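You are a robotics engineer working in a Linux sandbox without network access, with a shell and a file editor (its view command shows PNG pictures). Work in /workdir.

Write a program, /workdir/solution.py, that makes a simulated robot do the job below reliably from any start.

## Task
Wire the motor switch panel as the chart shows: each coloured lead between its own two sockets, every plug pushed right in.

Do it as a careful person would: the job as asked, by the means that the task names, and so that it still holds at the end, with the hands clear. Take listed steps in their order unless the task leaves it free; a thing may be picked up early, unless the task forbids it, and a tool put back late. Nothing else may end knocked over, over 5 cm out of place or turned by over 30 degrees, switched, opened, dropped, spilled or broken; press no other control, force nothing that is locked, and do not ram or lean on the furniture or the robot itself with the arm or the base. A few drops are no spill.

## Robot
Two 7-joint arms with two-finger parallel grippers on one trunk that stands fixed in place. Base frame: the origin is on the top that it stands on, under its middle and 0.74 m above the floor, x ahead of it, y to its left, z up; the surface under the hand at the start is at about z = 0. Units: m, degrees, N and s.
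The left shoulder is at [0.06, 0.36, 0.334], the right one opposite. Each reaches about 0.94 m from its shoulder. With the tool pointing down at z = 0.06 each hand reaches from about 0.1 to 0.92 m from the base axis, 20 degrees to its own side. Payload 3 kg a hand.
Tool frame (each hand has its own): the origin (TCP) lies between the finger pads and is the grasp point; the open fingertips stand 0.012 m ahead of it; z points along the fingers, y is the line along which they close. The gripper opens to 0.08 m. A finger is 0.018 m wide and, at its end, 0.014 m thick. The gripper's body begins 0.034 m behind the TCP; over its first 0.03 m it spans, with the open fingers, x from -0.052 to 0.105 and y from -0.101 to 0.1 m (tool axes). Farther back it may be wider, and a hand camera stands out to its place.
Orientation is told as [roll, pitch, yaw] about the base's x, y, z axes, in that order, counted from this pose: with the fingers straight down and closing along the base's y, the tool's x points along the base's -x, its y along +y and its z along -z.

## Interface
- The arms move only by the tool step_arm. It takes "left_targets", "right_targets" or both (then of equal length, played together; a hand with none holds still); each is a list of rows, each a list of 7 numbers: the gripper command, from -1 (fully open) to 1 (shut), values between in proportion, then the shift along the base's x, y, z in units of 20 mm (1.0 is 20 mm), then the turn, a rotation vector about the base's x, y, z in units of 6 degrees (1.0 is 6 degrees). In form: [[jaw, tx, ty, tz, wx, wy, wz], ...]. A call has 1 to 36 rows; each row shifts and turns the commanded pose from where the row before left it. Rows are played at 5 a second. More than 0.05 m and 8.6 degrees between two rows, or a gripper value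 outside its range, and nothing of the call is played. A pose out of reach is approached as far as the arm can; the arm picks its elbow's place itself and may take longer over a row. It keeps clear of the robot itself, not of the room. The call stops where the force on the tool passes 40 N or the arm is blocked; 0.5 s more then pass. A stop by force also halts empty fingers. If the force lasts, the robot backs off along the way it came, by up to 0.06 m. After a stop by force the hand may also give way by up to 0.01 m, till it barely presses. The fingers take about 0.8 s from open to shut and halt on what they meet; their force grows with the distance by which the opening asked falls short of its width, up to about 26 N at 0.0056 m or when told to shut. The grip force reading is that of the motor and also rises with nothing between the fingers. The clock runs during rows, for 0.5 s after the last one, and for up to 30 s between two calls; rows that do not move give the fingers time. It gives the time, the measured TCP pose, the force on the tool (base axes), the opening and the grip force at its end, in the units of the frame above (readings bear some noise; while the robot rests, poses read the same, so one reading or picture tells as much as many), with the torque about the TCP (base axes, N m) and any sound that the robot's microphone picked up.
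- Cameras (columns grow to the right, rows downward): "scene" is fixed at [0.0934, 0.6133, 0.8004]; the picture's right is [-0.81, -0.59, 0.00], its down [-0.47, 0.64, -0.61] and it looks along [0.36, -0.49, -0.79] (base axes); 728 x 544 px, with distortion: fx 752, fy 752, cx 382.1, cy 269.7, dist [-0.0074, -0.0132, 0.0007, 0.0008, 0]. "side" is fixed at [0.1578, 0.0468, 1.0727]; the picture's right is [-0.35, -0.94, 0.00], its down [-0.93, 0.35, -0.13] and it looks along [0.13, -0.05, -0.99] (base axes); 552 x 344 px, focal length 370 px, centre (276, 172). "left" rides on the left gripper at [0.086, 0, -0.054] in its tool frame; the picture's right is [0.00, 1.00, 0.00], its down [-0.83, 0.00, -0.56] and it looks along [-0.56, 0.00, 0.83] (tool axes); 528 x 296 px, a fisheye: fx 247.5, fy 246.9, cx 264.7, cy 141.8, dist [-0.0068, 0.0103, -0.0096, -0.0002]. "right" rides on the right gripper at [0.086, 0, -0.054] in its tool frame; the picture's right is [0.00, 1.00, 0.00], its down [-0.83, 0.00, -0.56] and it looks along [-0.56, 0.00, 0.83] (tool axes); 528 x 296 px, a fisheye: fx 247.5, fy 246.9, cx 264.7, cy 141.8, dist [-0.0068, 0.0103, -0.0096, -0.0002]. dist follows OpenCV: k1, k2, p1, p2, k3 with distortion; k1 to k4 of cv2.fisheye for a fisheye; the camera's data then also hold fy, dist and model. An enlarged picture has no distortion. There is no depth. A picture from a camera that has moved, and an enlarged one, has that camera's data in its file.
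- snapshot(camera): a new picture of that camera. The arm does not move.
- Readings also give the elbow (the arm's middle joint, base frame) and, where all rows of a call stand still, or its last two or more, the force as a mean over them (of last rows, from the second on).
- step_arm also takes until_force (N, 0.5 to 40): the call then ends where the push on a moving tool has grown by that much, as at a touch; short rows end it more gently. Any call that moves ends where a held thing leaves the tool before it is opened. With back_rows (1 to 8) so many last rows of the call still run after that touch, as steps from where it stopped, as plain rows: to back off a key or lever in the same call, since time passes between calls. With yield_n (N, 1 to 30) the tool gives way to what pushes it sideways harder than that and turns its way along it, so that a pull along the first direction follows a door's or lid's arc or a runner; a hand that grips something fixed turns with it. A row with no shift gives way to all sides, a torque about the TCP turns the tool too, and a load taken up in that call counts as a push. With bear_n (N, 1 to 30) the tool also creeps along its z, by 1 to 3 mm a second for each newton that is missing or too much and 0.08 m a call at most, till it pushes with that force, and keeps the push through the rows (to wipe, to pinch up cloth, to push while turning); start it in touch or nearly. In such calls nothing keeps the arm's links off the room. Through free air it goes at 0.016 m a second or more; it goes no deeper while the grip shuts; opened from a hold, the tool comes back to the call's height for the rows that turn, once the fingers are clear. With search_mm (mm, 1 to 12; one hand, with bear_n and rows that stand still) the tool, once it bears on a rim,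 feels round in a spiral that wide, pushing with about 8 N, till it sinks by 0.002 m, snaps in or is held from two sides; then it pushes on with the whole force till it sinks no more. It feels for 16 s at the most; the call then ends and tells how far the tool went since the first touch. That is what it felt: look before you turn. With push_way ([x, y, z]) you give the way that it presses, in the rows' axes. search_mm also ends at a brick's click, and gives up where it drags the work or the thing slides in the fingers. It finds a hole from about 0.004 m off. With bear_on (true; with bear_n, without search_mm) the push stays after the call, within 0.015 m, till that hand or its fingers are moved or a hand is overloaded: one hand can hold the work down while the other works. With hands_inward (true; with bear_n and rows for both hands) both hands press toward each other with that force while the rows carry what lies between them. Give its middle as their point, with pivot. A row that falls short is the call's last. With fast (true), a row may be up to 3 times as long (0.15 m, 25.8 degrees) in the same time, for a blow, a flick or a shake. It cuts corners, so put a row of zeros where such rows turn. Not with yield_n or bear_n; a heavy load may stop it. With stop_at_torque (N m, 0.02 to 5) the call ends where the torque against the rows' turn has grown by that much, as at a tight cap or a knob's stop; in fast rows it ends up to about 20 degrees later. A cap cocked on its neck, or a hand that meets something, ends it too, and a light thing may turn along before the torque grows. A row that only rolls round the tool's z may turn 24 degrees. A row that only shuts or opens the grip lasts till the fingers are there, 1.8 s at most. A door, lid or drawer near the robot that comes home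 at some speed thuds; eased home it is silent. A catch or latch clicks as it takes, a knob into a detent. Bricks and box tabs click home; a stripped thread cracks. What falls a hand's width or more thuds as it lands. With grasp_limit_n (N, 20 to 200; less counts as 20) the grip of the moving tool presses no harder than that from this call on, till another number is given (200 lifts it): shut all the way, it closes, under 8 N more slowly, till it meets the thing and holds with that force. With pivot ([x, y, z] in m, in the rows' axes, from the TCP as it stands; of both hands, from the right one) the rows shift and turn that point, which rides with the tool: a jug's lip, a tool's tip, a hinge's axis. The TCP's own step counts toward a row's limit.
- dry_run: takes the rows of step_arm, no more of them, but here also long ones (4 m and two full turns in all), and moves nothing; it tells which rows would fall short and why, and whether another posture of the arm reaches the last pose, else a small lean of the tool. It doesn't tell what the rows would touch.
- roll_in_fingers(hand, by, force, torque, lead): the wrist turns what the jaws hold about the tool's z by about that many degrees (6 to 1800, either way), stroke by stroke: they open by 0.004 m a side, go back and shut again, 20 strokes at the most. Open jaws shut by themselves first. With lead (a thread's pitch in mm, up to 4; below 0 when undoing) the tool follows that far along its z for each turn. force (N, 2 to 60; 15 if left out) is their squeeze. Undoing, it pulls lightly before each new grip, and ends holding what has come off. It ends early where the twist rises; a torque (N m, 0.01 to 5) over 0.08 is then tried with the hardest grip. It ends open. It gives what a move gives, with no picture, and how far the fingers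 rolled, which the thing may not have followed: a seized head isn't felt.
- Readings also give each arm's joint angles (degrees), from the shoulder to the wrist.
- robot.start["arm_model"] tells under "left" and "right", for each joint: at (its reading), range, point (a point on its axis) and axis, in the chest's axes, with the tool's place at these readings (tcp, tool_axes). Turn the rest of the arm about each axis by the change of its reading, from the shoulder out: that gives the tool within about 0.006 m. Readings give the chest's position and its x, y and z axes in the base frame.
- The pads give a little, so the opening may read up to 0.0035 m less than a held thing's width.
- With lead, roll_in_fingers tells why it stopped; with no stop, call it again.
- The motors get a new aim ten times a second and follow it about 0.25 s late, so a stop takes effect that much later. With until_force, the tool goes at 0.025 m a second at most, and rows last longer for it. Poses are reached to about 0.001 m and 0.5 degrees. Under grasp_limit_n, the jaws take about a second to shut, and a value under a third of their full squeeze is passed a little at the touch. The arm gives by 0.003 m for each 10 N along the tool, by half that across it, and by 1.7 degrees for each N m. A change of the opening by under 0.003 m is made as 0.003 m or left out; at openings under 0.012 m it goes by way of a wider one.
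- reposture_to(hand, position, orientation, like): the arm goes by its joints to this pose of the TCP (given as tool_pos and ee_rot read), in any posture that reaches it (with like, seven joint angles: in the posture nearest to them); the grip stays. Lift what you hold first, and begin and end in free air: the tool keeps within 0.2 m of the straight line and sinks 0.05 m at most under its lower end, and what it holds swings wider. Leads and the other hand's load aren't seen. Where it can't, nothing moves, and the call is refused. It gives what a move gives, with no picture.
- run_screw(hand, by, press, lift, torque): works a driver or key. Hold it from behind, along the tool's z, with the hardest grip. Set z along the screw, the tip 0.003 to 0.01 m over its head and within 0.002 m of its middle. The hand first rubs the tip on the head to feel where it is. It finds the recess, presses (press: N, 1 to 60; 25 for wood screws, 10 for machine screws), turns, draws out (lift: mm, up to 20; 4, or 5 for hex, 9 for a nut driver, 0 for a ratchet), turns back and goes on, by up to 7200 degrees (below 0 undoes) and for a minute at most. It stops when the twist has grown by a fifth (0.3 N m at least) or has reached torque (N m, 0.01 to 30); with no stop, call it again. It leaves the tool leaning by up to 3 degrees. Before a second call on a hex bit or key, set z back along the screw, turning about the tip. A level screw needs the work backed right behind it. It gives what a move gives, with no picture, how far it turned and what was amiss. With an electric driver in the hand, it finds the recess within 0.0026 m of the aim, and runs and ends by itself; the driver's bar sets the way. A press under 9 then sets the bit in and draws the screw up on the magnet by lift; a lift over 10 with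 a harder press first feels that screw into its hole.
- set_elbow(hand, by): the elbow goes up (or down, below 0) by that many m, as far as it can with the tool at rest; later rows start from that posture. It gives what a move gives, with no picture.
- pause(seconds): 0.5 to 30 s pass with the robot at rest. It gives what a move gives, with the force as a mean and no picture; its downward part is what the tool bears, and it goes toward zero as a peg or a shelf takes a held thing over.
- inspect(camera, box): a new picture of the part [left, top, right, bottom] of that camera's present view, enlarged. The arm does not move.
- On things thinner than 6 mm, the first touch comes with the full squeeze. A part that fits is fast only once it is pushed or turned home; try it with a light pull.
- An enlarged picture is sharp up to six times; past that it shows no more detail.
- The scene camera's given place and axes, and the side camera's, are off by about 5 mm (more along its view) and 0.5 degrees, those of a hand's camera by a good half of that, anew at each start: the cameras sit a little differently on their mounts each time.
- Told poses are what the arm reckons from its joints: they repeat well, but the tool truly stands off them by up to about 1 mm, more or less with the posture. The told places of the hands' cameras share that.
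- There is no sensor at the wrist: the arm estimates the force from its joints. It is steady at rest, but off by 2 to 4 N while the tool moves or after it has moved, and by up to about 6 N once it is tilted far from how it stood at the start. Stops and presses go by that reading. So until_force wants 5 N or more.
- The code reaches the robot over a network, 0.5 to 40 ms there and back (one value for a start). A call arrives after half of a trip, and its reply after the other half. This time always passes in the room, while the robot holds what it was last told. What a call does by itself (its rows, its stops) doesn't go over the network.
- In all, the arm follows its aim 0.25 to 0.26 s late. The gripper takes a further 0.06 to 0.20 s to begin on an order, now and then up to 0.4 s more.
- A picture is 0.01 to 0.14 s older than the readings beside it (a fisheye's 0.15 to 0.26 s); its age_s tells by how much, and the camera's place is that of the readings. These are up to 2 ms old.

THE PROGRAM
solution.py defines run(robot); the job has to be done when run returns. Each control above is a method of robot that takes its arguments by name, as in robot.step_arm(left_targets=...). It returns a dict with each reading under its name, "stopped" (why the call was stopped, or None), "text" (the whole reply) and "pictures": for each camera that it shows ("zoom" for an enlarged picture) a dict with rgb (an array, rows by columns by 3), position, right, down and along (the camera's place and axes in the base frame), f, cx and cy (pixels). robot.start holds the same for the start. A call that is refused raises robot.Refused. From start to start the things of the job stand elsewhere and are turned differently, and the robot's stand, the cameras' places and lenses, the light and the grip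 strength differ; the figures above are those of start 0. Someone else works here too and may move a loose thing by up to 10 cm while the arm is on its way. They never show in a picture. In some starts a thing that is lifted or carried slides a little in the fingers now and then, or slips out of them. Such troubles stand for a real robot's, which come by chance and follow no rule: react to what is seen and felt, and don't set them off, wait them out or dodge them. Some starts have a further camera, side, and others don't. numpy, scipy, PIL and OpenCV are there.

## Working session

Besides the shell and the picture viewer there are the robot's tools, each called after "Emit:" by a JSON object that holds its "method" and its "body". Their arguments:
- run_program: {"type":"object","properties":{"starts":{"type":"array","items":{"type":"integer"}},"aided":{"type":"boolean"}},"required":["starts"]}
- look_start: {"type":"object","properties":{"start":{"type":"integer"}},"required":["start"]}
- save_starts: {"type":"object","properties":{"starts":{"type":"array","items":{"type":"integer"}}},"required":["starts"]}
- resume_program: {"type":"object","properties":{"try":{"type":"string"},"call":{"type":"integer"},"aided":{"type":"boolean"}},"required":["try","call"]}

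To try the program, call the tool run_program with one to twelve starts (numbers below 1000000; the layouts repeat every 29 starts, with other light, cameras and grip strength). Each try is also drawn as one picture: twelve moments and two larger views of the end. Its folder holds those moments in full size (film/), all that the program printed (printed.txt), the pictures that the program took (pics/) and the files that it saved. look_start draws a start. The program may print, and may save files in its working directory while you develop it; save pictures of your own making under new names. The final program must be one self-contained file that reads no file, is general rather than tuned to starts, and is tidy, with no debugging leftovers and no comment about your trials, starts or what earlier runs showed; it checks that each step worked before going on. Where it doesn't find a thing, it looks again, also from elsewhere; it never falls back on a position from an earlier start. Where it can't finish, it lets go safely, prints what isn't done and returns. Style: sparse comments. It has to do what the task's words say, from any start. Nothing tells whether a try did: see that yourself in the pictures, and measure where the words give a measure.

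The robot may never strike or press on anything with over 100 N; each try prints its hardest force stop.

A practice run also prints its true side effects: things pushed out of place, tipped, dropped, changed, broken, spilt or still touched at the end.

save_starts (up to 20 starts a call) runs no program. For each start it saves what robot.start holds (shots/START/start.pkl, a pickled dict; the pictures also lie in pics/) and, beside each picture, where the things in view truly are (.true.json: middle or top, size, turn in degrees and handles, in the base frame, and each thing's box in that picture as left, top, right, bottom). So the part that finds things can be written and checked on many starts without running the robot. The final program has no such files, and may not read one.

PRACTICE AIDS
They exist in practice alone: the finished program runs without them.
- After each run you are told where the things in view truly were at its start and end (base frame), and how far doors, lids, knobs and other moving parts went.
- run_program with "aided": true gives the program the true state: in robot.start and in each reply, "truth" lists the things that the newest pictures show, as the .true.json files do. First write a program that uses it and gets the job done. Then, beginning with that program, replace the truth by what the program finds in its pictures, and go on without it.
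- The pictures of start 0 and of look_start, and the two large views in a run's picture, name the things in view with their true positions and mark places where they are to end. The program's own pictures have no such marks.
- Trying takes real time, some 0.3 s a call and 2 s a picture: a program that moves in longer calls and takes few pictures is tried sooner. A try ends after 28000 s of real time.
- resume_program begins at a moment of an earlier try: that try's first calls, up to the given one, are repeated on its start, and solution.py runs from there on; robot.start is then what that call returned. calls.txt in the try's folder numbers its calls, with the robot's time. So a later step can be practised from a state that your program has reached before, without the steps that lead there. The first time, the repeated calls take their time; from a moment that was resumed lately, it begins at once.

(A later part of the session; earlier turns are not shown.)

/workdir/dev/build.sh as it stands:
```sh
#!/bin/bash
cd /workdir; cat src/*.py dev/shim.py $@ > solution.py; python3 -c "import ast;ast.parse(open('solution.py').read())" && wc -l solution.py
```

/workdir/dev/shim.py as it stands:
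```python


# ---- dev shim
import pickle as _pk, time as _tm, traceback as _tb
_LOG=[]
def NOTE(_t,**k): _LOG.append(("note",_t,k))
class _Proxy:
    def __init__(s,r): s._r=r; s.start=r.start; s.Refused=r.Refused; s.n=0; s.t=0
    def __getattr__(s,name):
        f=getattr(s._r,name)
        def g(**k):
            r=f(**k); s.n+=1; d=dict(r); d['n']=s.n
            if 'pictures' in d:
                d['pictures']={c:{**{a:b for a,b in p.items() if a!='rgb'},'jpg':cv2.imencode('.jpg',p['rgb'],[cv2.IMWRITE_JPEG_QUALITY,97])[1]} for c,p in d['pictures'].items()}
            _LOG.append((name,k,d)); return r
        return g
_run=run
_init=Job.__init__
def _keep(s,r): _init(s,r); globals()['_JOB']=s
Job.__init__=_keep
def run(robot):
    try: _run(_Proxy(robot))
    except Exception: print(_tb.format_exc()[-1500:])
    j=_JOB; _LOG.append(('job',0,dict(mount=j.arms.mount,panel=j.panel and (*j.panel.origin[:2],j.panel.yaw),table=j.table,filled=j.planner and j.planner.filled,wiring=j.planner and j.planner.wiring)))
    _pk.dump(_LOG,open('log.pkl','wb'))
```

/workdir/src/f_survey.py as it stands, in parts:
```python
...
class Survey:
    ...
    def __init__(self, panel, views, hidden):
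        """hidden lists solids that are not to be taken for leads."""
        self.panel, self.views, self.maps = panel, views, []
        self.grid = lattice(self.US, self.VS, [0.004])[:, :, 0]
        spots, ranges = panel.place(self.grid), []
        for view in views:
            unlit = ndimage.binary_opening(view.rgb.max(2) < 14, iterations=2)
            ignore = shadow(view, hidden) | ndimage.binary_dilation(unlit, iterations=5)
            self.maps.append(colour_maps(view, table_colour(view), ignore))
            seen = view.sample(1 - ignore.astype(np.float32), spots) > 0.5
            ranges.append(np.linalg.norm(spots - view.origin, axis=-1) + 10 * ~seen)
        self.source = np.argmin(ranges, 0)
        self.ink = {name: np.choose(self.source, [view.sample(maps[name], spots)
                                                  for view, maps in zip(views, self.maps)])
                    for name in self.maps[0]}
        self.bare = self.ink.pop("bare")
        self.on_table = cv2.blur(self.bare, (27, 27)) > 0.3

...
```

```bash
cd /workdir; python3 - <<'E'
def sub(f,a,b):
    s=open(f).read(); assert s.count(a)==1,(f,a,s.count(a)); open(f,'w').write(s.replace(a,b))
sub('src/f_survey.py',"self.on_table = cv2.blur(self.bare, (27, 27)) > 0.3","self.on_table = (cv2.blur(self.bare, (27, 27)) > 0.3) & (spots[..., 0] > 0.125)")
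E
dev/build.sh
```

```text
1105 solution.py
```

Emit:
{"method": "run_program", "body": {"starts": [0,4,7,1,24], "aided": true}}

```text
start 0: the program ran to its end; ended at 492 s after 352 calls; force stops 0; side effects: none; picture: runs/015_start0/film.png
truly, at the start (base frame, m): yellow link lead middle [0.267, 0.234, 0.003]; yellow plug middle [0.35, 0.254, 0.006], turned -92.0 degrees; yellow plug middle [0.348, 0.208, 0.006], turned -92.0 degrees; green link lead middle [0.247, 0.145, 0.003]; green plug middle [0.332, 0.151, 0.006], turned -102.0 degrees; green plug middle [0.323, 0.106, 0.006], turned -101.0 degrees; blue link lead middle [0.26, -0.023, 0.003]; blue plug middle [0.379, 0.068, 0.006], turned -99.0 degrees; blue plug middle [0.345, -0.145, 0.006], turned -99.0 degrees; red link lead middle [0.246, -0.251, 0.003]; red plug middle [0.32, -0.208, 0.006], turned -75.0 degrees; red plug middle [0.332, -0.252, 0.006], turned -75.0 degrees; black link lead middle [0.299, -0.327, 0.003]; black plug middle [0.385, -0.325, 0.006], turned -103.0 degrees; black plug middle [0.374, -0.369, 0.006], turned -103.0 degrees; white link lead middle [0.304, 0.38, 0.003]
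truly, at the end (base frame, m): yellow link lead middle [0.34, -0.054, 0.035]; yellow plug middle [0.42, -0.022, 0.05], turned -90.0 degrees; yellow plug middle [0.42, -0.086, 0.05], turned -90.0 degrees; green link lead middle [0.352, -0.25, 0.036]; green plug middle [0.42, -0.302, 0.05], turned -91.0 degrees; green plug middle [0.42, -0.2, 0.05], turned -89.0 degrees; blue link lead middle [0.341, 0.03, 0.029]; blue plug middle [0.42, 0.182, 0.05], turned -90.0 degrees; blue plug middle [0.42, -0.124, 0.05], turned -90.0 degrees; red link lead middle [0.353, 0.167, 0.037]; red plug middle [0.42, 0.118, 0.05], turned -91.0 degrees; red plug middle [0.42, 0.22, 0.05], turned -90.0 degrees; black link lead middle [0.353, -0.21, 0.036]; black plug middle [0.42, -0.264, 0.05], turned -90.0 degrees; black plug middle [0.42, -0.162, 0.05], turned -89.0 degrees; white link lead middle [0.34, 0.048, 0.034]
Trying again: the black plug did not go home
Trying again: a motion was stopped: out of reach
12 plugs in

start 4: the program ran to its end; ended at 436 s after 308 calls; force stops 1, the hardest at 58 N; side effects: none; picture: runs/015_start4/film.png
truly, at the start (base frame, m): yellow link lead middle [0.214, 0.219, 0.003]; yellow plug middle [0.299, 0.223, 0.006], turned -102.0 degrees; yellow plug middle [0.29, 0.178, 0.006], turned -102.0 degrees; green link lead middle [0.292, 0.142, 0.003]; green plug middle [0.368, 0.181, 0.006], turned -78.0 degrees; green plug middle [0.377, 0.136, 0.006], turned -78.0 degrees; blue link lead middle [0.255, -0.051, 0.003]; blue plug middle [0.344, 0.068, 0.006], turned -84.0 degrees; blue plug middle [0.369, -0.146, 0.006], turned -84.0 degrees; red link lead middle [0.198, -0.109, 0.004]; red plug middle [0.279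, -0.08, 0.006], turned -86.0 degrees; red plug middle [0.281, -0.126, 0.006], turned -85.0 degrees; black link lead middle [0.282, -0.241, 0.003]; black plug middle [0.367, -0.236, 0.006], turned -102.0 degrees; black plug middle [0.358, -0.281, 0.006], turned -101.0 degrees; white link lead middle [0.249, 0.319, 0.003]
truly, at the end (base frame, m): yellow link lead middle [0.341, -0.055, 0.032]; yellow plug middle [0.42, -0.022, 0.05], turned -90.0 degrees; yellow plug middle [0.42, -0.086, 0.05], turned -90.0 degrees; green link lead middle [0.398, -0.498, 0.003]; green plug middle [0.398, -0.393, 0.006], turned -21.0 degrees; green plug middle [0.507, -0.513, 0.006], turned -85.0 degrees; blue link lead middle [0.34, 0.029, 0.029]; blue plug middle [0.418, 0.182, 0.05], turned -90.0 degrees; blue plug middle [0.42, -0.124, 0.05], turned -90.0 degrees; red link lead middle [0.33, 0.21, 0.019]; red plug middle [0.42, 0.22, 0.05], turned -90.0 degrees; red plug middle [0.392, 0.155, 0.006], turned -108.0 degrees; black link lead middle [0.342, -0.212, 0.036]; black plug middle [0.42, -0.162, 0.05], turned -90.0 degrees; black plug middle [0.42, -0.264, 0.05], turned -89.0 degrees; white link lead middle [0.34, 0.048, 0.037]
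  return _methods._mean(a, axis=axis, dtype=dtype,
  ret = um.true_divide(
Trying again: the red lead is no longer where it was
Trying again: the left hand fell short
Trying again: the red lead is not between the pads
Trying again: the left hand fell short
Trying again: the left hand fell short
Trying again: the red lead is not between the pads
Trying again: a motion was stopped: stopped in row 5 (left hand): the force on the tool passed its limit at 58 N (the readings are from after the stop); the commanded pose is now the measured one
9 plugs in

start 7: the program ran to its end; ended at 613 s after 414 calls; force stops 4, the hardest at 44 N; side effects: none; picture: runs/015_start7/film.png
truly, at the start (base frame, m): yellow link lead middle [0.27, 0.311, 0.003]; yellow plug middle [0.353, 0.335, 0.006], turned -89.0 degrees; yellow plug middle [0.354, 0.289, 0.006], turned -89.0 degrees; green link lead middle [0.288, 0.239, 0.003]; green plug middle [0.373, 0.241, 0.006], turned -104.0 degrees; green plug middle [0.362, 0.196, 0.006], turned -104.0 degrees; blue link lead middle [0.212, 0.048, 0.004]; blue plug middle [0.325, 0.144, 0.006], turned -95.0 degrees; blue plug middle [0.304, -0.07, 0.006], turned -98.0 degrees; red link lead middle [0.237, -0.043, 0.003]; red plug middle [0.29, 0.025, 0.006], turned -53.0 degrees; red plug middle [0.316, -0.013, 0.006], turned -54.0 degrees; black link lead middle [0.28, -0.2, 0.003]; black plug middle [0.365, -0.204, 0.006], turned -108.0 degrees; black plug middle [0.351, -0.248, 0.006], turned -108.0 degrees; white link lead middle [0.393, 0.477, 0.003]
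truly, at the end (base frame, m): yellow link lead middle [0.34, 0.046, 0.034]; yellow plug middle [0.42, 0.078, 0.05], turned -90.0 degrees; yellow plug middle [0.42, 0.014, 0.05], turned -90.0 degrees; green link lead middle [0.399, -0.176, 0.049]; green plug middle [0.417, -0.202, 0.05], turned -90.0 degrees; green plug middle [0.42, -0.1, 0.05], turned -90.0 degrees; blue link lead middle [0.341, 0.129, 0.028]; blue plug middle [0.42, 0.282, 0.05], turned -90.0 degrees; blue plug middle [0.42, -0.024, 0.05], turned -90.0 degrees; red link lead middle [0.352, 0.268, 0.037]; red plug middle [0.42, 0.218, 0.05], turned -90.0 degrees; red plug middle [0.42, 0.32, 0.05], turned -89.0 degrees; black link lead middle [0.342, -0.108, 0.042]; black plug middle [0.42, -0.062, 0.05], turned -90.0 degrees; black plug middle [0.42, -0.164, 0.05], turned -90.0 degrees; white link lead middle [0.34, 0.149, 0.035]
Trying again: the black plug did not go home
Trying again: the black plug did not go home
Trying again: there is no room for the hand at the red lead
  return _methods._mean(a, axis=axis, dtype=dtype,
  ret = um.true_divide(
Trying again: the green lead is no longer where it was
Trying again: the green lead is no longer where it was
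Giving up: a motion was stopped: out of reach
12 plugs in

start 1: the program ran to its end; ended at 722 s after 459 calls; force stops 4, the hardest at 42 N; side effects: none; picture: runs/015_start1/film.png
truly, at the start (base frame, m): yellow link lead middle [0.217, 0.243, 0.003]; yellow plug middle [0.302, 0.249, 0.006], turned -101.0 degrees; yellow plug middle [0.293, 0.204, 0.006], turned -101.0 degrees; green link lead middle [0.161, 0.089, 0.003]; green plug middle [0.229, 0.141, 0.006], turned -68.0 degrees; green plug middle [0.247, 0.099, 0.006], turned -68.0 degrees; blue link lead middle [0.181, -0.048, 0.003]; blue plug middle [0.295, 0.047, 0.006], turned -96.0 degrees; blue plug middle [0.271, -0.166, 0.006], turned -96.0 degrees; red link lead middle [0.223, -0.245, 0.003]; red plug middle [0.303, -0.213, 0.006], turned -84.0 degrees; red plug middle [0.308, -0.258, 0.006], turned -83.0 degrees; black link lead middle [0.225, -0.326, 0.003]; black plug middle [0.31, -0.314, 0.006], turned -98.0 degrees; black plug middle [0.304, -0.36, 0.006], turned -98.0 degrees; white link lead middle [0.245, 0.338, 0.003]
truly, at the end (base frame, m): yellow link lead middle [0.291, -0.051, 0.033]; yellow plug middle [0.37, -0.022, 0.05], turned -90.0 degrees; yellow plug middle [0.37, -0.086, 0.05], turned -90.0 degrees; green link lead middle [0.301, -0.249, 0.039]; green plug middle [0.37, -0.302, 0.05], turned -90.0 degrees; green plug middle [0.369, -0.2, 0.05], turned -91.0 degrees; blue link lead middle [0.292, 0.029, 0.027]; blue plug middle [0.37, 0.182, 0.05], turned -90.0 degrees; blue plug middle [0.37, -0.124, 0.05], turned -90.0 degrees; red link lead middle [0.303, 0.167, 0.037]; red plug middle [0.37, 0.118, 0.05], turned -90.0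 degrees; red plug middle [0.37, 0.22, 0.05], turned -90.0 degrees; black link lead middle [0.292, -0.212, 0.036]; black plug middle [0.37, -0.162, 0.05], turned -90.0 degrees; black plug middle [0.37, -0.264, 0.05], turned -90.0 degrees; white link lead middle [0.289, 0.047, 0.035]
Trying again: the fingers met something beside the yellow lead
Trying again: the fingers met something beside the yellow lead
Trying again: there is no room for the hand at the red lead
Trying again: the green plug did not go home
Trying again: the green plug did not go home
Trying again: the green plug did not go home
12 plugs in

start 24: the program ran to its end; ended at 924 s after 583 calls; force stops 0; side effects: none; picture: runs/015_start24/film.png
truly, at the start (base frame, m): yellow link lead middle [0.215, 0.132, 0.003]; yellow plug middle [0.3, 0.121, 0.006], turned -113.0 degrees; yellow plug middle [0.282, 0.079, 0.006], turned -113.0 degrees; green link lead middle [0.303, 0.062, 0.003]; green plug middle [0.382, 0.102, 0.006], turned -99.0 degrees; green plug middle [0.375, 0.057, 0.006], turned -99.0 degrees; blue link lead middle [0.24, -0.139, 0.003]; blue plug middle [0.351, -0.041, 0.006], turned -95.0 degrees; blue plug middle [0.332, -0.255, 0.006], turned -95.0 degrees; red link lead middle [0.293, -0.303, 0.003]; red plug middle [0.378, -0.299, 0.006], turned -103.0 degrees; red plug middle [0.368, -0.343, 0.006], turned -103.0 degrees; black link lead middle [0.228, -0.432, 0.003]; black plug middle [0.313, -0.418, 0.006], turned -96.0 degrees; black plug middle [0.308, -0.464, 0.006], turned -96.0 degrees; white link lead middle [0.342, 0.222, 0.003]
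truly, at the end (base frame, m): yellow link lead middle [0.34, -0.156, 0.032]; yellow plug middle [0.419, -0.122, 0.05], turned -90.0 degrees; yellow plug middle [0.42, -0.186, 0.05], turned -90.0 degrees; green link lead middle [0.352, -0.347, 0.035]; green plug middle [0.42, -0.402, 0.05], turned -90.0 degrees; green plug middle [0.42, -0.3, 0.05], turned -89.0 degrees; blue link lead middle [0.341, -0.07, 0.029]; blue plug middle [0.42, 0.082, 0.05], turned -90.0 degrees; blue plug middle [0.42, -0.224, 0.05], turned -90.0 degrees; red link lead middle [0.353, 0.067, 0.038]; red plug middle [0.42, 0.018, 0.05], turned -90.0 degrees; red plug middle [0.42, 0.12, 0.05], turned -90.0 degrees; black link lead middle [0.343, -0.309, 0.034]; black plug middle [0.42, -0.262, 0.05], turned -90.0 degrees; black plug middle [0.42, -0.364, 0.05], turned -90.0 degrees; white link lead middle [0.341, -0.048, 0.034]
Trying again: the white plug did not go home
Trying again: the right hand fell short
Trying again: the right hand fell short
Trying again: a motion was stopped: out of reach
Trying again: there is no room for the hand at the green lead
Trying again: there is no room for the hand at the green lead
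Trying again: there is no room for the hand at the green lead
Trying again: there is no room for the hand at the green lead
Trying again: there is no room for the hand at the green lead
12 plugs in
```

```bash
cd /workdir; ls; ls src dev runs; wc -l src/*.py
```

```text
dev
pics
runs
shots
solution.py
src
start0
tmp
dev:
base.py
base2.py
build.sh
e1.py
e2.py
e3.py
e4.py
e5.py
e6.py
e7.py
geo.py
ld.py
maps.py
mont.py
raw.py
shim.py
story.py
t_fit.py
t_plan.py
t_survey.py
x1.py
x2.py
x3.py
xs.py
zooms.py

runs:
003_start0
004_start0
005_start0
006_start0
007_start0
008_start0
009_start0
009_start16
009_start19
009_start24
009_start25
009_start26
009_start27
009_start28
009_start4
009_start5
009_start7
009_start8
010_start0
010_start4
011_start0
012_start0
012_start16
012_start4
012_start5
012_start7
013_start0
013_start1
013_start2
013_start4
013_start5
014_start0
015_start0
015_start1
015_start24
015_start4
015_start7

src:
a_head.py
b_calib.py
c_panel.py
d_chart.py
e_leads.py
f_survey.py
g_arms.py
h_plan.py
i_job.py
  102 src/a_head.py
   30 src/b_calib.py
   87 src/c_panel.py
   45 src/d_chart.py
   95 src/e_leads.py
  135 src/f_survey.py
  124 src/g_arms.py
  198 src/h_plan.py
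  264 src/i_job.py
 1080 total
```

```bash
cd /workdir; cat src/a_head.py src/e_leads.py src/f_survey.py
```

```text
"""Wires the motor switch panel: reads the chart, then plugs in one lead after another."""
from collections import Counter, namedtuple
from itertools import combinations, product

import cv2
import numpy as np
from scipy import ndimage
from scipy.spatial.transform import Rotation

SIDES = {"left": 1, "right": -1}
HANDS = tuple(SIDES)
COLOURS = ("red", "blue", "white", "yellow", "black", "green")
UP = np.array([0.0, 0.0, 1.0])

# Sockets from left to right, measured along the panel from its middle.
SOCKETS = np.array([261, 223, 159, 121, 57, 19, -45, -83, -121, -159, -223, -261]) / 1000
SOCKET_Z, RING = 0.050, 0.0075
PANEL_HALF = 0.315
PANEL_DEPTH = 0.11

# A plug along its axis, from its middle: pin tip, barrel front and rear, end of the cone.
TIP, FRONT, REAR, TAIL = 0.026, 0.010, -0.018, -0.026
BARREL = 0.006
LEG_GAP = 0.05

OPENING = 0.020
GRIP_AT, GRIP_Z = -0.009, 0.0132
CARRY_Z = 0.335
SHOULDER = np.array([0.06, 0.36])
EASY_POSTURE = [0, -20, 0, 145, 0, 75, 0]
STANDOFF, LOOK_LOW = 0.010, 0.010
HELD_BOX = [200, 206, 328, 286]


class Trouble(Exception):
    """A step did not work out; the job goes on from a fresh look."""


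def other(hand):
    return HANDS[1 - HANDS.index(hand)]


def unit(angle):
    return np.array([np.cos(angle), np.sin(angle), 0.0])


def wrap(angle):
    return (angle + np.pi) % (2 * np.pi) - np.pi


def attitude(yaw=0.0, pitch=0.0, roll=0.0):
    """Tool axes as columns. A pitch below zero points the fingers forward."""
    return Rotation.from_euler("xyz", [roll, pitch, yaw]).as_matrix() @ np.diag([-1.0, 1.0, -1.0])


def lattice(*axes):
    return np.stack(np.meshgrid(*axes, indexing="ij"), -1)


def search(score, centre, span, steps, rounds=3):
    """Coarse-to-fine grid search for the best score; returns the parameters and that score."""
    centre, span, steps = np.array(centre, float), np.array(span, float), np.array(steps)
    for _ in range(rounds):
        grid = lattice(*[np.linspace(c - s, c + s, n) for c, s, n in zip(centre, span, steps)])
        grid = grid.reshape(-1, len(centre))
        values = np.concatenate([score(grid[i:i + 2000]) for i in range(0, len(grid), 2000)])
        centre = grid[values.argmax()]
        span = 2 * span / np.maximum(steps - 1, 1)
        steps = np.minimum(steps, 7)
    return centre, values.max()


class View:
    """A picture with its camera."""

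    def __init__(self, picture, shift=0.0, turn=(0.0, 0.0, 0.0)):
        self.rgb = picture["rgb"].astype(np.float32)
        self.origin = np.array(picture["position"], float) + shift
        self.axes = Rotation.from_rotvec(turn).apply([picture["right"], picture["down"], picture["along"]])
        self.focal = np.array([picture["f"], picture.get("fy", picture["f"])], float)
        self.centre = np.array([picture["cx"], picture["cy"]], float)
        self.fisheye = picture["dist"] if picture.get("model") == "fisheye" else None

    def project(self, points):
        q = ((points - self.origin) @ self.axes.T).astype(np.float32)
        if self.fisheye is None:
            scale = 1 / np.maximum(q[..., 2], 1e-4)
        else:
            radius = np.hypot(q[..., 0], q[..., 1]) + 1e-9
            angle = np.minimum(np.arctan2(radius, q[..., 2]), 1.3)
            scale = angle * (1 + angle ** 2 * np.polyval(self.fisheye[::-1], angle ** 2)) / radius
        return q[..., :2] * scale[..., None] * self.focal + self.centre

    def sample(self, image, points, outside=0.0):
        """Values of an image of this view at points in space."""
        uv = self.project(points).astype(np.float32)
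        flat = uv.reshape(-1, 2)
        padded = np.resize(flat, (len(flat) // 1000 + 1, 1000, 2))
        values = cv2.remap(image, padded, None, cv2.INTER_LINEAR, borderValue=(outside,) * 4)
        return values.reshape(-1, *image.shape[2:])[:len(flat)].reshape(*uv.shape[:-1], *image.shape[2:])


def colour_maps(view, table, ignore):
    """For each lead colour, and for the bare table, a picture that is 1 on it and 0 elsewhere."""
    ratio = cv2.GaussianBlur(view.rgb, (0, 0), 0.5) / table
    grey = ratio.mean(2)
    plain = (np.ptp(ratio, axis=2) < 0.16 * grey) & ~ignore
    light = np.ones_like(grey)
    for tolerance, sigma in ((0.55, 6), (0.22, 3)):
        weight = (plain & (np.abs(np.log(grey / light + 1e-3)) < tolerance)).astype(np.float32)
        level, share = (cv2.resize(cv2.GaussianBlur(cv2.resize(image, None, None, 0.25, 0.25, cv2.INTER_AREA),
                                                    (0, 0), sigma), grey.shape[::-1])
                        for image in (weight * grey, weight))
        light = (level + 0.01 * light) / (share + 0.01)
    red, green, blue = np.moveaxis(ratio / light[..., None], -1, 0)
    top, low = np.maximum(np.maximum(red, green), blue), np.minimum(np.minimum(red, green), blue)
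    tint = np.maximum(np.abs(green - 0.6 * red - 0.4 * blue) - 0.035, 0.4 * (top - low - 0.24))
    maps = {"red": (red - np.maximum(green, blue)) / (0.4 * red + 0.1),
            "blue": np.minimum((blue - green) / (0.35 * blue + 0.15), (1.2 - red) / 0.5),
            "white": np.minimum(np.minimum((blue - 1.05) / 0.55, (red - 0.7) / 0.4), (green - 0.9) / 0.45),
            "yellow": (np.minimum(red, 2.2 * green - 1.1 * red) - blue) / (0.45 * green + 0.15),
            "black": (0.82 - red + np.minimum(blue - red, 0.15) - 5 * np.maximum(tint, 0)) / 0.5,
            "green": np.minimum(green - red, 0.6 * (green - red) + green - blue) / (0.4 * green + 0.12),
            "bare": 1.0 * ((top - low < 0.2) & (low > 0.6) & (top < 1.3))}
    return {colour: np.where(ignore, 0, np.clip(image, 0, 1)).astype(np.float32) for colour, image in maps.items()}


def outline_table():
    """Rows of station, radius, angle round the axis (0 is the side) and outward lean along the axis."""
    rows = [(s, BARREL, a, 0) for s in np.linspace(-0.015, 0.008, 6) for a in (0, np.pi)]
    rows += [(FRONT - 0.0002, BARREL - 0.0001, a, 1) for a in np.radians([35, 48, 60, 120, 132, 145])]
    rows += [(REAR + 0.0007, BARREL - 0.0002, a, 1) for a in np.radians([-25, -38, -142, -155])]
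    rows += [(s, r, a, 0) for s, r in ((-0.0235, 0.0031), (-0.0255, 0.0028)) for a in (0, np.pi)]
    return np.array(rows).T


OUTLINE = outline_table()


def plug_axis(poses):
    """Pin direction of poses (x, y, z, yaw, rise)."""
    yaw, rise = poses[..., 3], poses[..., 4]
    return np.stack([np.cos(yaw) * np.cos(rise), np.sin(yaw) * np.cos(rise), np.sin(rise)], -1)


def plug_outline(view, poses):
    """Points on the outline of plugs as the view sees them, and the outward directions there."""
    station, radius, angle, lean = OUTLINE[..., None]
    axis = plug_axis(poses)[:, None]
    middle = poses[:, None, :3] + station * axis
    ray = middle - view.origin
    ray /= np.linalg.norm(ray, axis=-1, keepdims=True)
    side = np.cross(axis, ray)
    side /= np.linalg.norm(side, axis=-1, keepdims=True) + 1e-9
    ahead, rim = np.cross(ray, side), np.cross(side, axis)
    squash = (rim * ahead).sum(-1, keepdims=True)
    points = middle + radius * (np.cos(angle) * side + np.sin(angle) * np.sign(squash) * rim)
    outward = np.cos(angle) * (1 - lean + lean * (np.abs(squash) + 0.15)) * side + np.sin(angle) * ahead
    return points, outward / np.linalg.norm(outward, axis=-1, keepdims=True)


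def plug_score(view, image, poses, margin):
    """About 1 where a plug of the image's colour has that pose."""
    points, outward = plug_outline(view, poses)
    edges = view.sample(image, points - margin * outward) - view.sample(image, points + margin * outward)
    axis = plug_axis(poses)[:, None]
    side = np.cross(UP, axis)

    def level(stations, offset=0.0):
        return view.sample(image, poses[:, None, :3] + np.array(stations)[:, None] * axis + offset * side)

    def thread(stations):
        return np.max([level(stations, offset) for offset in (-0.003, 0, 0.003)], 0).mean(1)

    body = level([-0.022, -0.014, -0.006, 0.002, 0.007]).mean(1)
    return 0.6 * edges.mean(1) + 0.25 * body + 0.15 * (thread([-0.033, -0.039]) - thread([0.031, 0.035]))


def fit_held_plug(view, expected):
    """Pose of the plug between the pads, from an enlarged picture, and how well its outline shows."""
    basis = np.zeros((4, 5))
    basis[:3, :3], basis[3, 4] = [unit(expected[3]), unit(expected[3] + np.pi / 2), UP], 1
    weight = np.where((OUTLINE[3] == 0) & (OUTLINE[0] > -0.012), 0.2, 1.0)

    def scorer(margin):
        image = np.log(cv2.GaussianBlur(view.rgb, (0, 0), 0.6 * margin * view.focal[0] / 0.1) + 12)

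        def score(changes):
            points, outward = plug_outline(view, expected + changes @ basis)
            step = view.sample(image, points - margin * outward) - view.sample(image, points + margin * outward)
            doubt = np.log1p((changes / [0.004, 0.001, 0.001, 0.07]) ** 2) @ [0.02, 0.01, 0.045, 0.025]
            return np.tanh(np.linalg.norm(step, axis=-1) / 0.35) @ weight / weight.sum() - doubt
        return score

    change, _ = search(scorer(0.0006), np.zeros(4), [0.012, 0.0008, 0.006, 0.4], [21, 3, 19, 21], rounds=1)
    change, score = search(scorer(0.0003), change, [0.002, 0.0007, 0.001, 0.06], [9, 7, 9, 9], rounds=2)
    return expected + change @ basis, score
def box(xs, ys, zs):
    return lattice(*[np.linspace(a, b, 7) for a, b in (xs, ys, zs)]).reshape(-1, 3)


# The gripper's body, the box at its front and its camera, in tool axes.
HAND_BODY = np.concatenate([lattice([-0.02, 0, 0.02], np.linspace(-0.1, 0.1, 21), [-0.034, -0.06]).reshape(-1, 3),
                            box((-0.052, -0.027), (-0.047, 0.047), (-0.044, -0.07)),
                            box((0.07, 0.09), (-0.025, 0.025), (-0.047, -0.08)),
                            box((0.09, 0.105), (-0.025, 0.025), (-0.06, -0.08))])


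def shadow(view, solids):
    """Mask of the picture's parts that these clouds of points cover."""
    mask = np.zeros(view.rgb.shape[:2], np.uint8)
    for points in solids:
        points = points[(points - view.origin) @ view.axes[2] > 0.005]
        if len(points):
            cv2.fillConvexPoly(mask, cv2.convexHull(view.project(points).round().astype(np.int32)), 1)
    return mask > 0


class Survey:
    """What lies on the table, on a grid in the panel's frame."""
    STEP = 0.002
    US, VS = np.arange(-0.33, 0.2, STEP), np.arange(-0.68, 0.68, STEP)

    def __init__(self, panel, views, hidden):
        """hidden lists solids that are not to be taken for leads."""
        self.panel, self.views, self.maps = panel, views, []
        self.grid = lattice(self.US, self.VS, [0.004])[:, :, 0]
        spots, ranges = panel.place(self.grid), []
        for view in views:
            unlit = ndimage.binary_opening(view.rgb.max(2) < 14, iterations=2)
            ignore = shadow(view, hidden) | ndimage.binary_dilation(unlit, iterations=5)
            self.maps.append(colour_maps(view, table_colour(view), ignore))
            seen = view.sample(1 - ignore.astype(np.float32), spots) > 0.5
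            ranges.append(np.linalg.norm(spots - view.origin, axis=-1) + 10 * ~seen)
        self.source = np.argmin(ranges, 0)
        self.ink = {name: np.choose(self.source, [view.sample(maps[name], spots)
                                                  for view, maps in zip(views, self.maps)])
                    for name in self.maps[0]}
        self.bare = self.ink.pop("bare")
        self.on_table = (cv2.blur(self.bare, (27, 27)) > 0.3) & (spots[..., 0] > 0.125)

    def at(self, layer, points):
        cells = (self.panel.local(points)[..., :2] - [self.US[0], self.VS[0]]) / self.STEP
        return ndimage.map_coordinates(layer, np.moveaxis(cells, -1, 0), order=1)

    def zone(self, us, vs):
        u, v = self.grid[..., 0], self.grid[..., 1]
        return (u > min(us)) & (u < max(us)) & (v > min(vs)) & (v < max(vs))

    def lead(self, colour):
        """Mask of a lead, without specks and thin dark seams of the table."""
        mask = (self.ink[colour] > 0.5) & self.on_table
        labels, count = ndimage.label(mask, np.ones((3, 3)))
        body = cv2.blur(self.ink[colour], (3, 3)) > 0.55
        return np.r_[False, ndimage.sum(body, labels, np.arange(count) + 1) >= 12][labels]

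    def plugs(self, colour, count):
        """Poses (x, y, z, yaw, rise) of up to that many plugs, the clearest first."""
        thick = cv2.GaussianBlur(self.ink[colour], (0, 0), 2.2) * self.on_table
        found = []
        for _ in range(count + 4):
            cell = np.unravel_index(thick.argmax(), thick.shape)
            if thick[cell] < 0.45:
                break
            view, image = self.views[self.source[cell]], self.maps[self.source[cell]][colour]
            x, y, _ = spot = self.panel.place(self.grid[cell])
            margin = max(0.0013, 1.5 * np.linalg.norm(spot - view.origin) / view.focal[0])

            def fit(poses):
                return plug_score(view, image, poses, margin)

            pose, _ = search(fit, [x, y, BARREL, 0, 0], [0.012, 0.012, 0, np.pi, 0], [9, 9, 1, 29, 1], rounds=1)
            pose, score = search(fit, pose, [0.004, 0.004, 0, 0.2, 0], [9, 9, 1, 9, 1], rounds=2)
            found.append((score, pose))
            thick[np.linalg.norm(self.grid - self.grid[cell], axis=-1) < 0.013] = 0
        plugs = []
        for score, pose in sorted(found, key=lambda item: -item[0]):
            taken = [p[:3] + s * plug_axis(p) for p in plugs for s in np.arange(-0.04, 0.02, 0.004)]
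            if score > 0.55 and all(np.linalg.norm(pose[:3] - 0.004 * plug_axis(pose) - t) > 0.009 for t in taken):
                plugs.append(pose)
        return plugs[:count]

    def cable_spots(self, colour):
        """Stretches of free cable behind the plugs, as poses of a plug that would be gripped there."""
        ink = self.ink[colour] * self.lead(colour)
        thick = cv2.GaussianBlur(ink, (0, 0), 2.2)
        ends, spots = self.panel.place(self.grid[thick > 0.85 * thick.max()]), self.panel.place(self.grid[ink > 0.7])
        if not len(spots):
            return []
        yaws = np.linspace(-np.pi, np.pi, 36, endpoint=False)
        along = np.array([unit(yaw) for yaw in yaws])[:, None]
        line = spots[:, None, None] + np.linspace(-0.012, 0.012, 7)[:, None] * along
        aside = 0.007 * np.cross(UP, along)
        ridge = (self.at(ink, line) - self.at(ink, line + aside) - self.at(ink, line - aside)).mean(-1)
        found = []
        for i in np.argsort(-ridge.max(1)):
            to_end = min(ends - spots[i], key=np.linalg.norm)
            yaw = yaws[np.argmax(ridge[i] + 0.01 * np.sign(along[:, 0] @ to_end))]
            middle = spots[i] - GRIP_AT * unit(yaw)
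            if ridge[i].max() > 0.5 and 0.022 < np.linalg.norm(to_end) < 0.09:
                if all(np.linalg.norm(middle[:2] - pose[:2]) > 0.015 for pose in found):
                    found.append(np.r_[middle[:2], BARREL, yaw, 0])
        return found

    def cover(self, upper, lower):
        """How clearly one lead lies across another: it interrupts the other's colour."""
        below, spanned = self.ink[lower], 0.0
        for angle in np.linspace(0, np.pi, 8, endpoint=False):
            shift = 3 * unit(angle)[:2]
            ends = [cv2.warpAffine(below, np.c_[np.eye(2), side * shift], below.shape[::-1]) for side in (-1, 1)]
            spanned = np.maximum(spanned, np.minimum(*ends))
        return float((np.maximum(spanned - below - 0.2, 0) * self.ink[upper] * self.lead(upper)).sum())


def fixed_solids(panel, filled):
    """The panel and the plugs in it, as clouds of points."""
    solids = [box((-0.012, PANEL_DEPTH), (v, v + PANEL_HALF / 3), (0, 0.014))
              for v in np.linspace(-PANEL_HALF, PANEL_HALF, 6, endpoint=False)]
    solids += [box((-0.002, PANEL_DEPTH), (v, v + 0.1), (0, 0.085)) for v in np.arange(-0.3, 0.25, 0.1)]
    solids += [box((0.02, PANEL_DEPTH), (v, v + 0.1), (0.08, 0.13)) for v in np.arange(-0.3, 0.25, 0.1)]
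    solids += [box((-0.032, 0), (v - 0.009, v + 0.009), (0.041, 0.059)) for v in SOCKETS[list(filled)]]
    return [panel.place(points) for points in solids]


def finger_solids(position, axes, opening):
    inner = opening / 2 - 0.002
    parts = [box((-0.011, 0.011), (side * inner, side * (inner + reach)), zs)
             for side in (-1, 1) for reach, zs in ((0.018, (-0.008, 0.012)), (0.031, (-0.035, -0.006)))]
    parts += [box((-0.02, 0.02), (y, y + 0.05), (-0.04, -0.03)) for y in (-0.1, -0.05, 0.0, 0.05)]
    return [position + points @ axes.T for points in parts]
```

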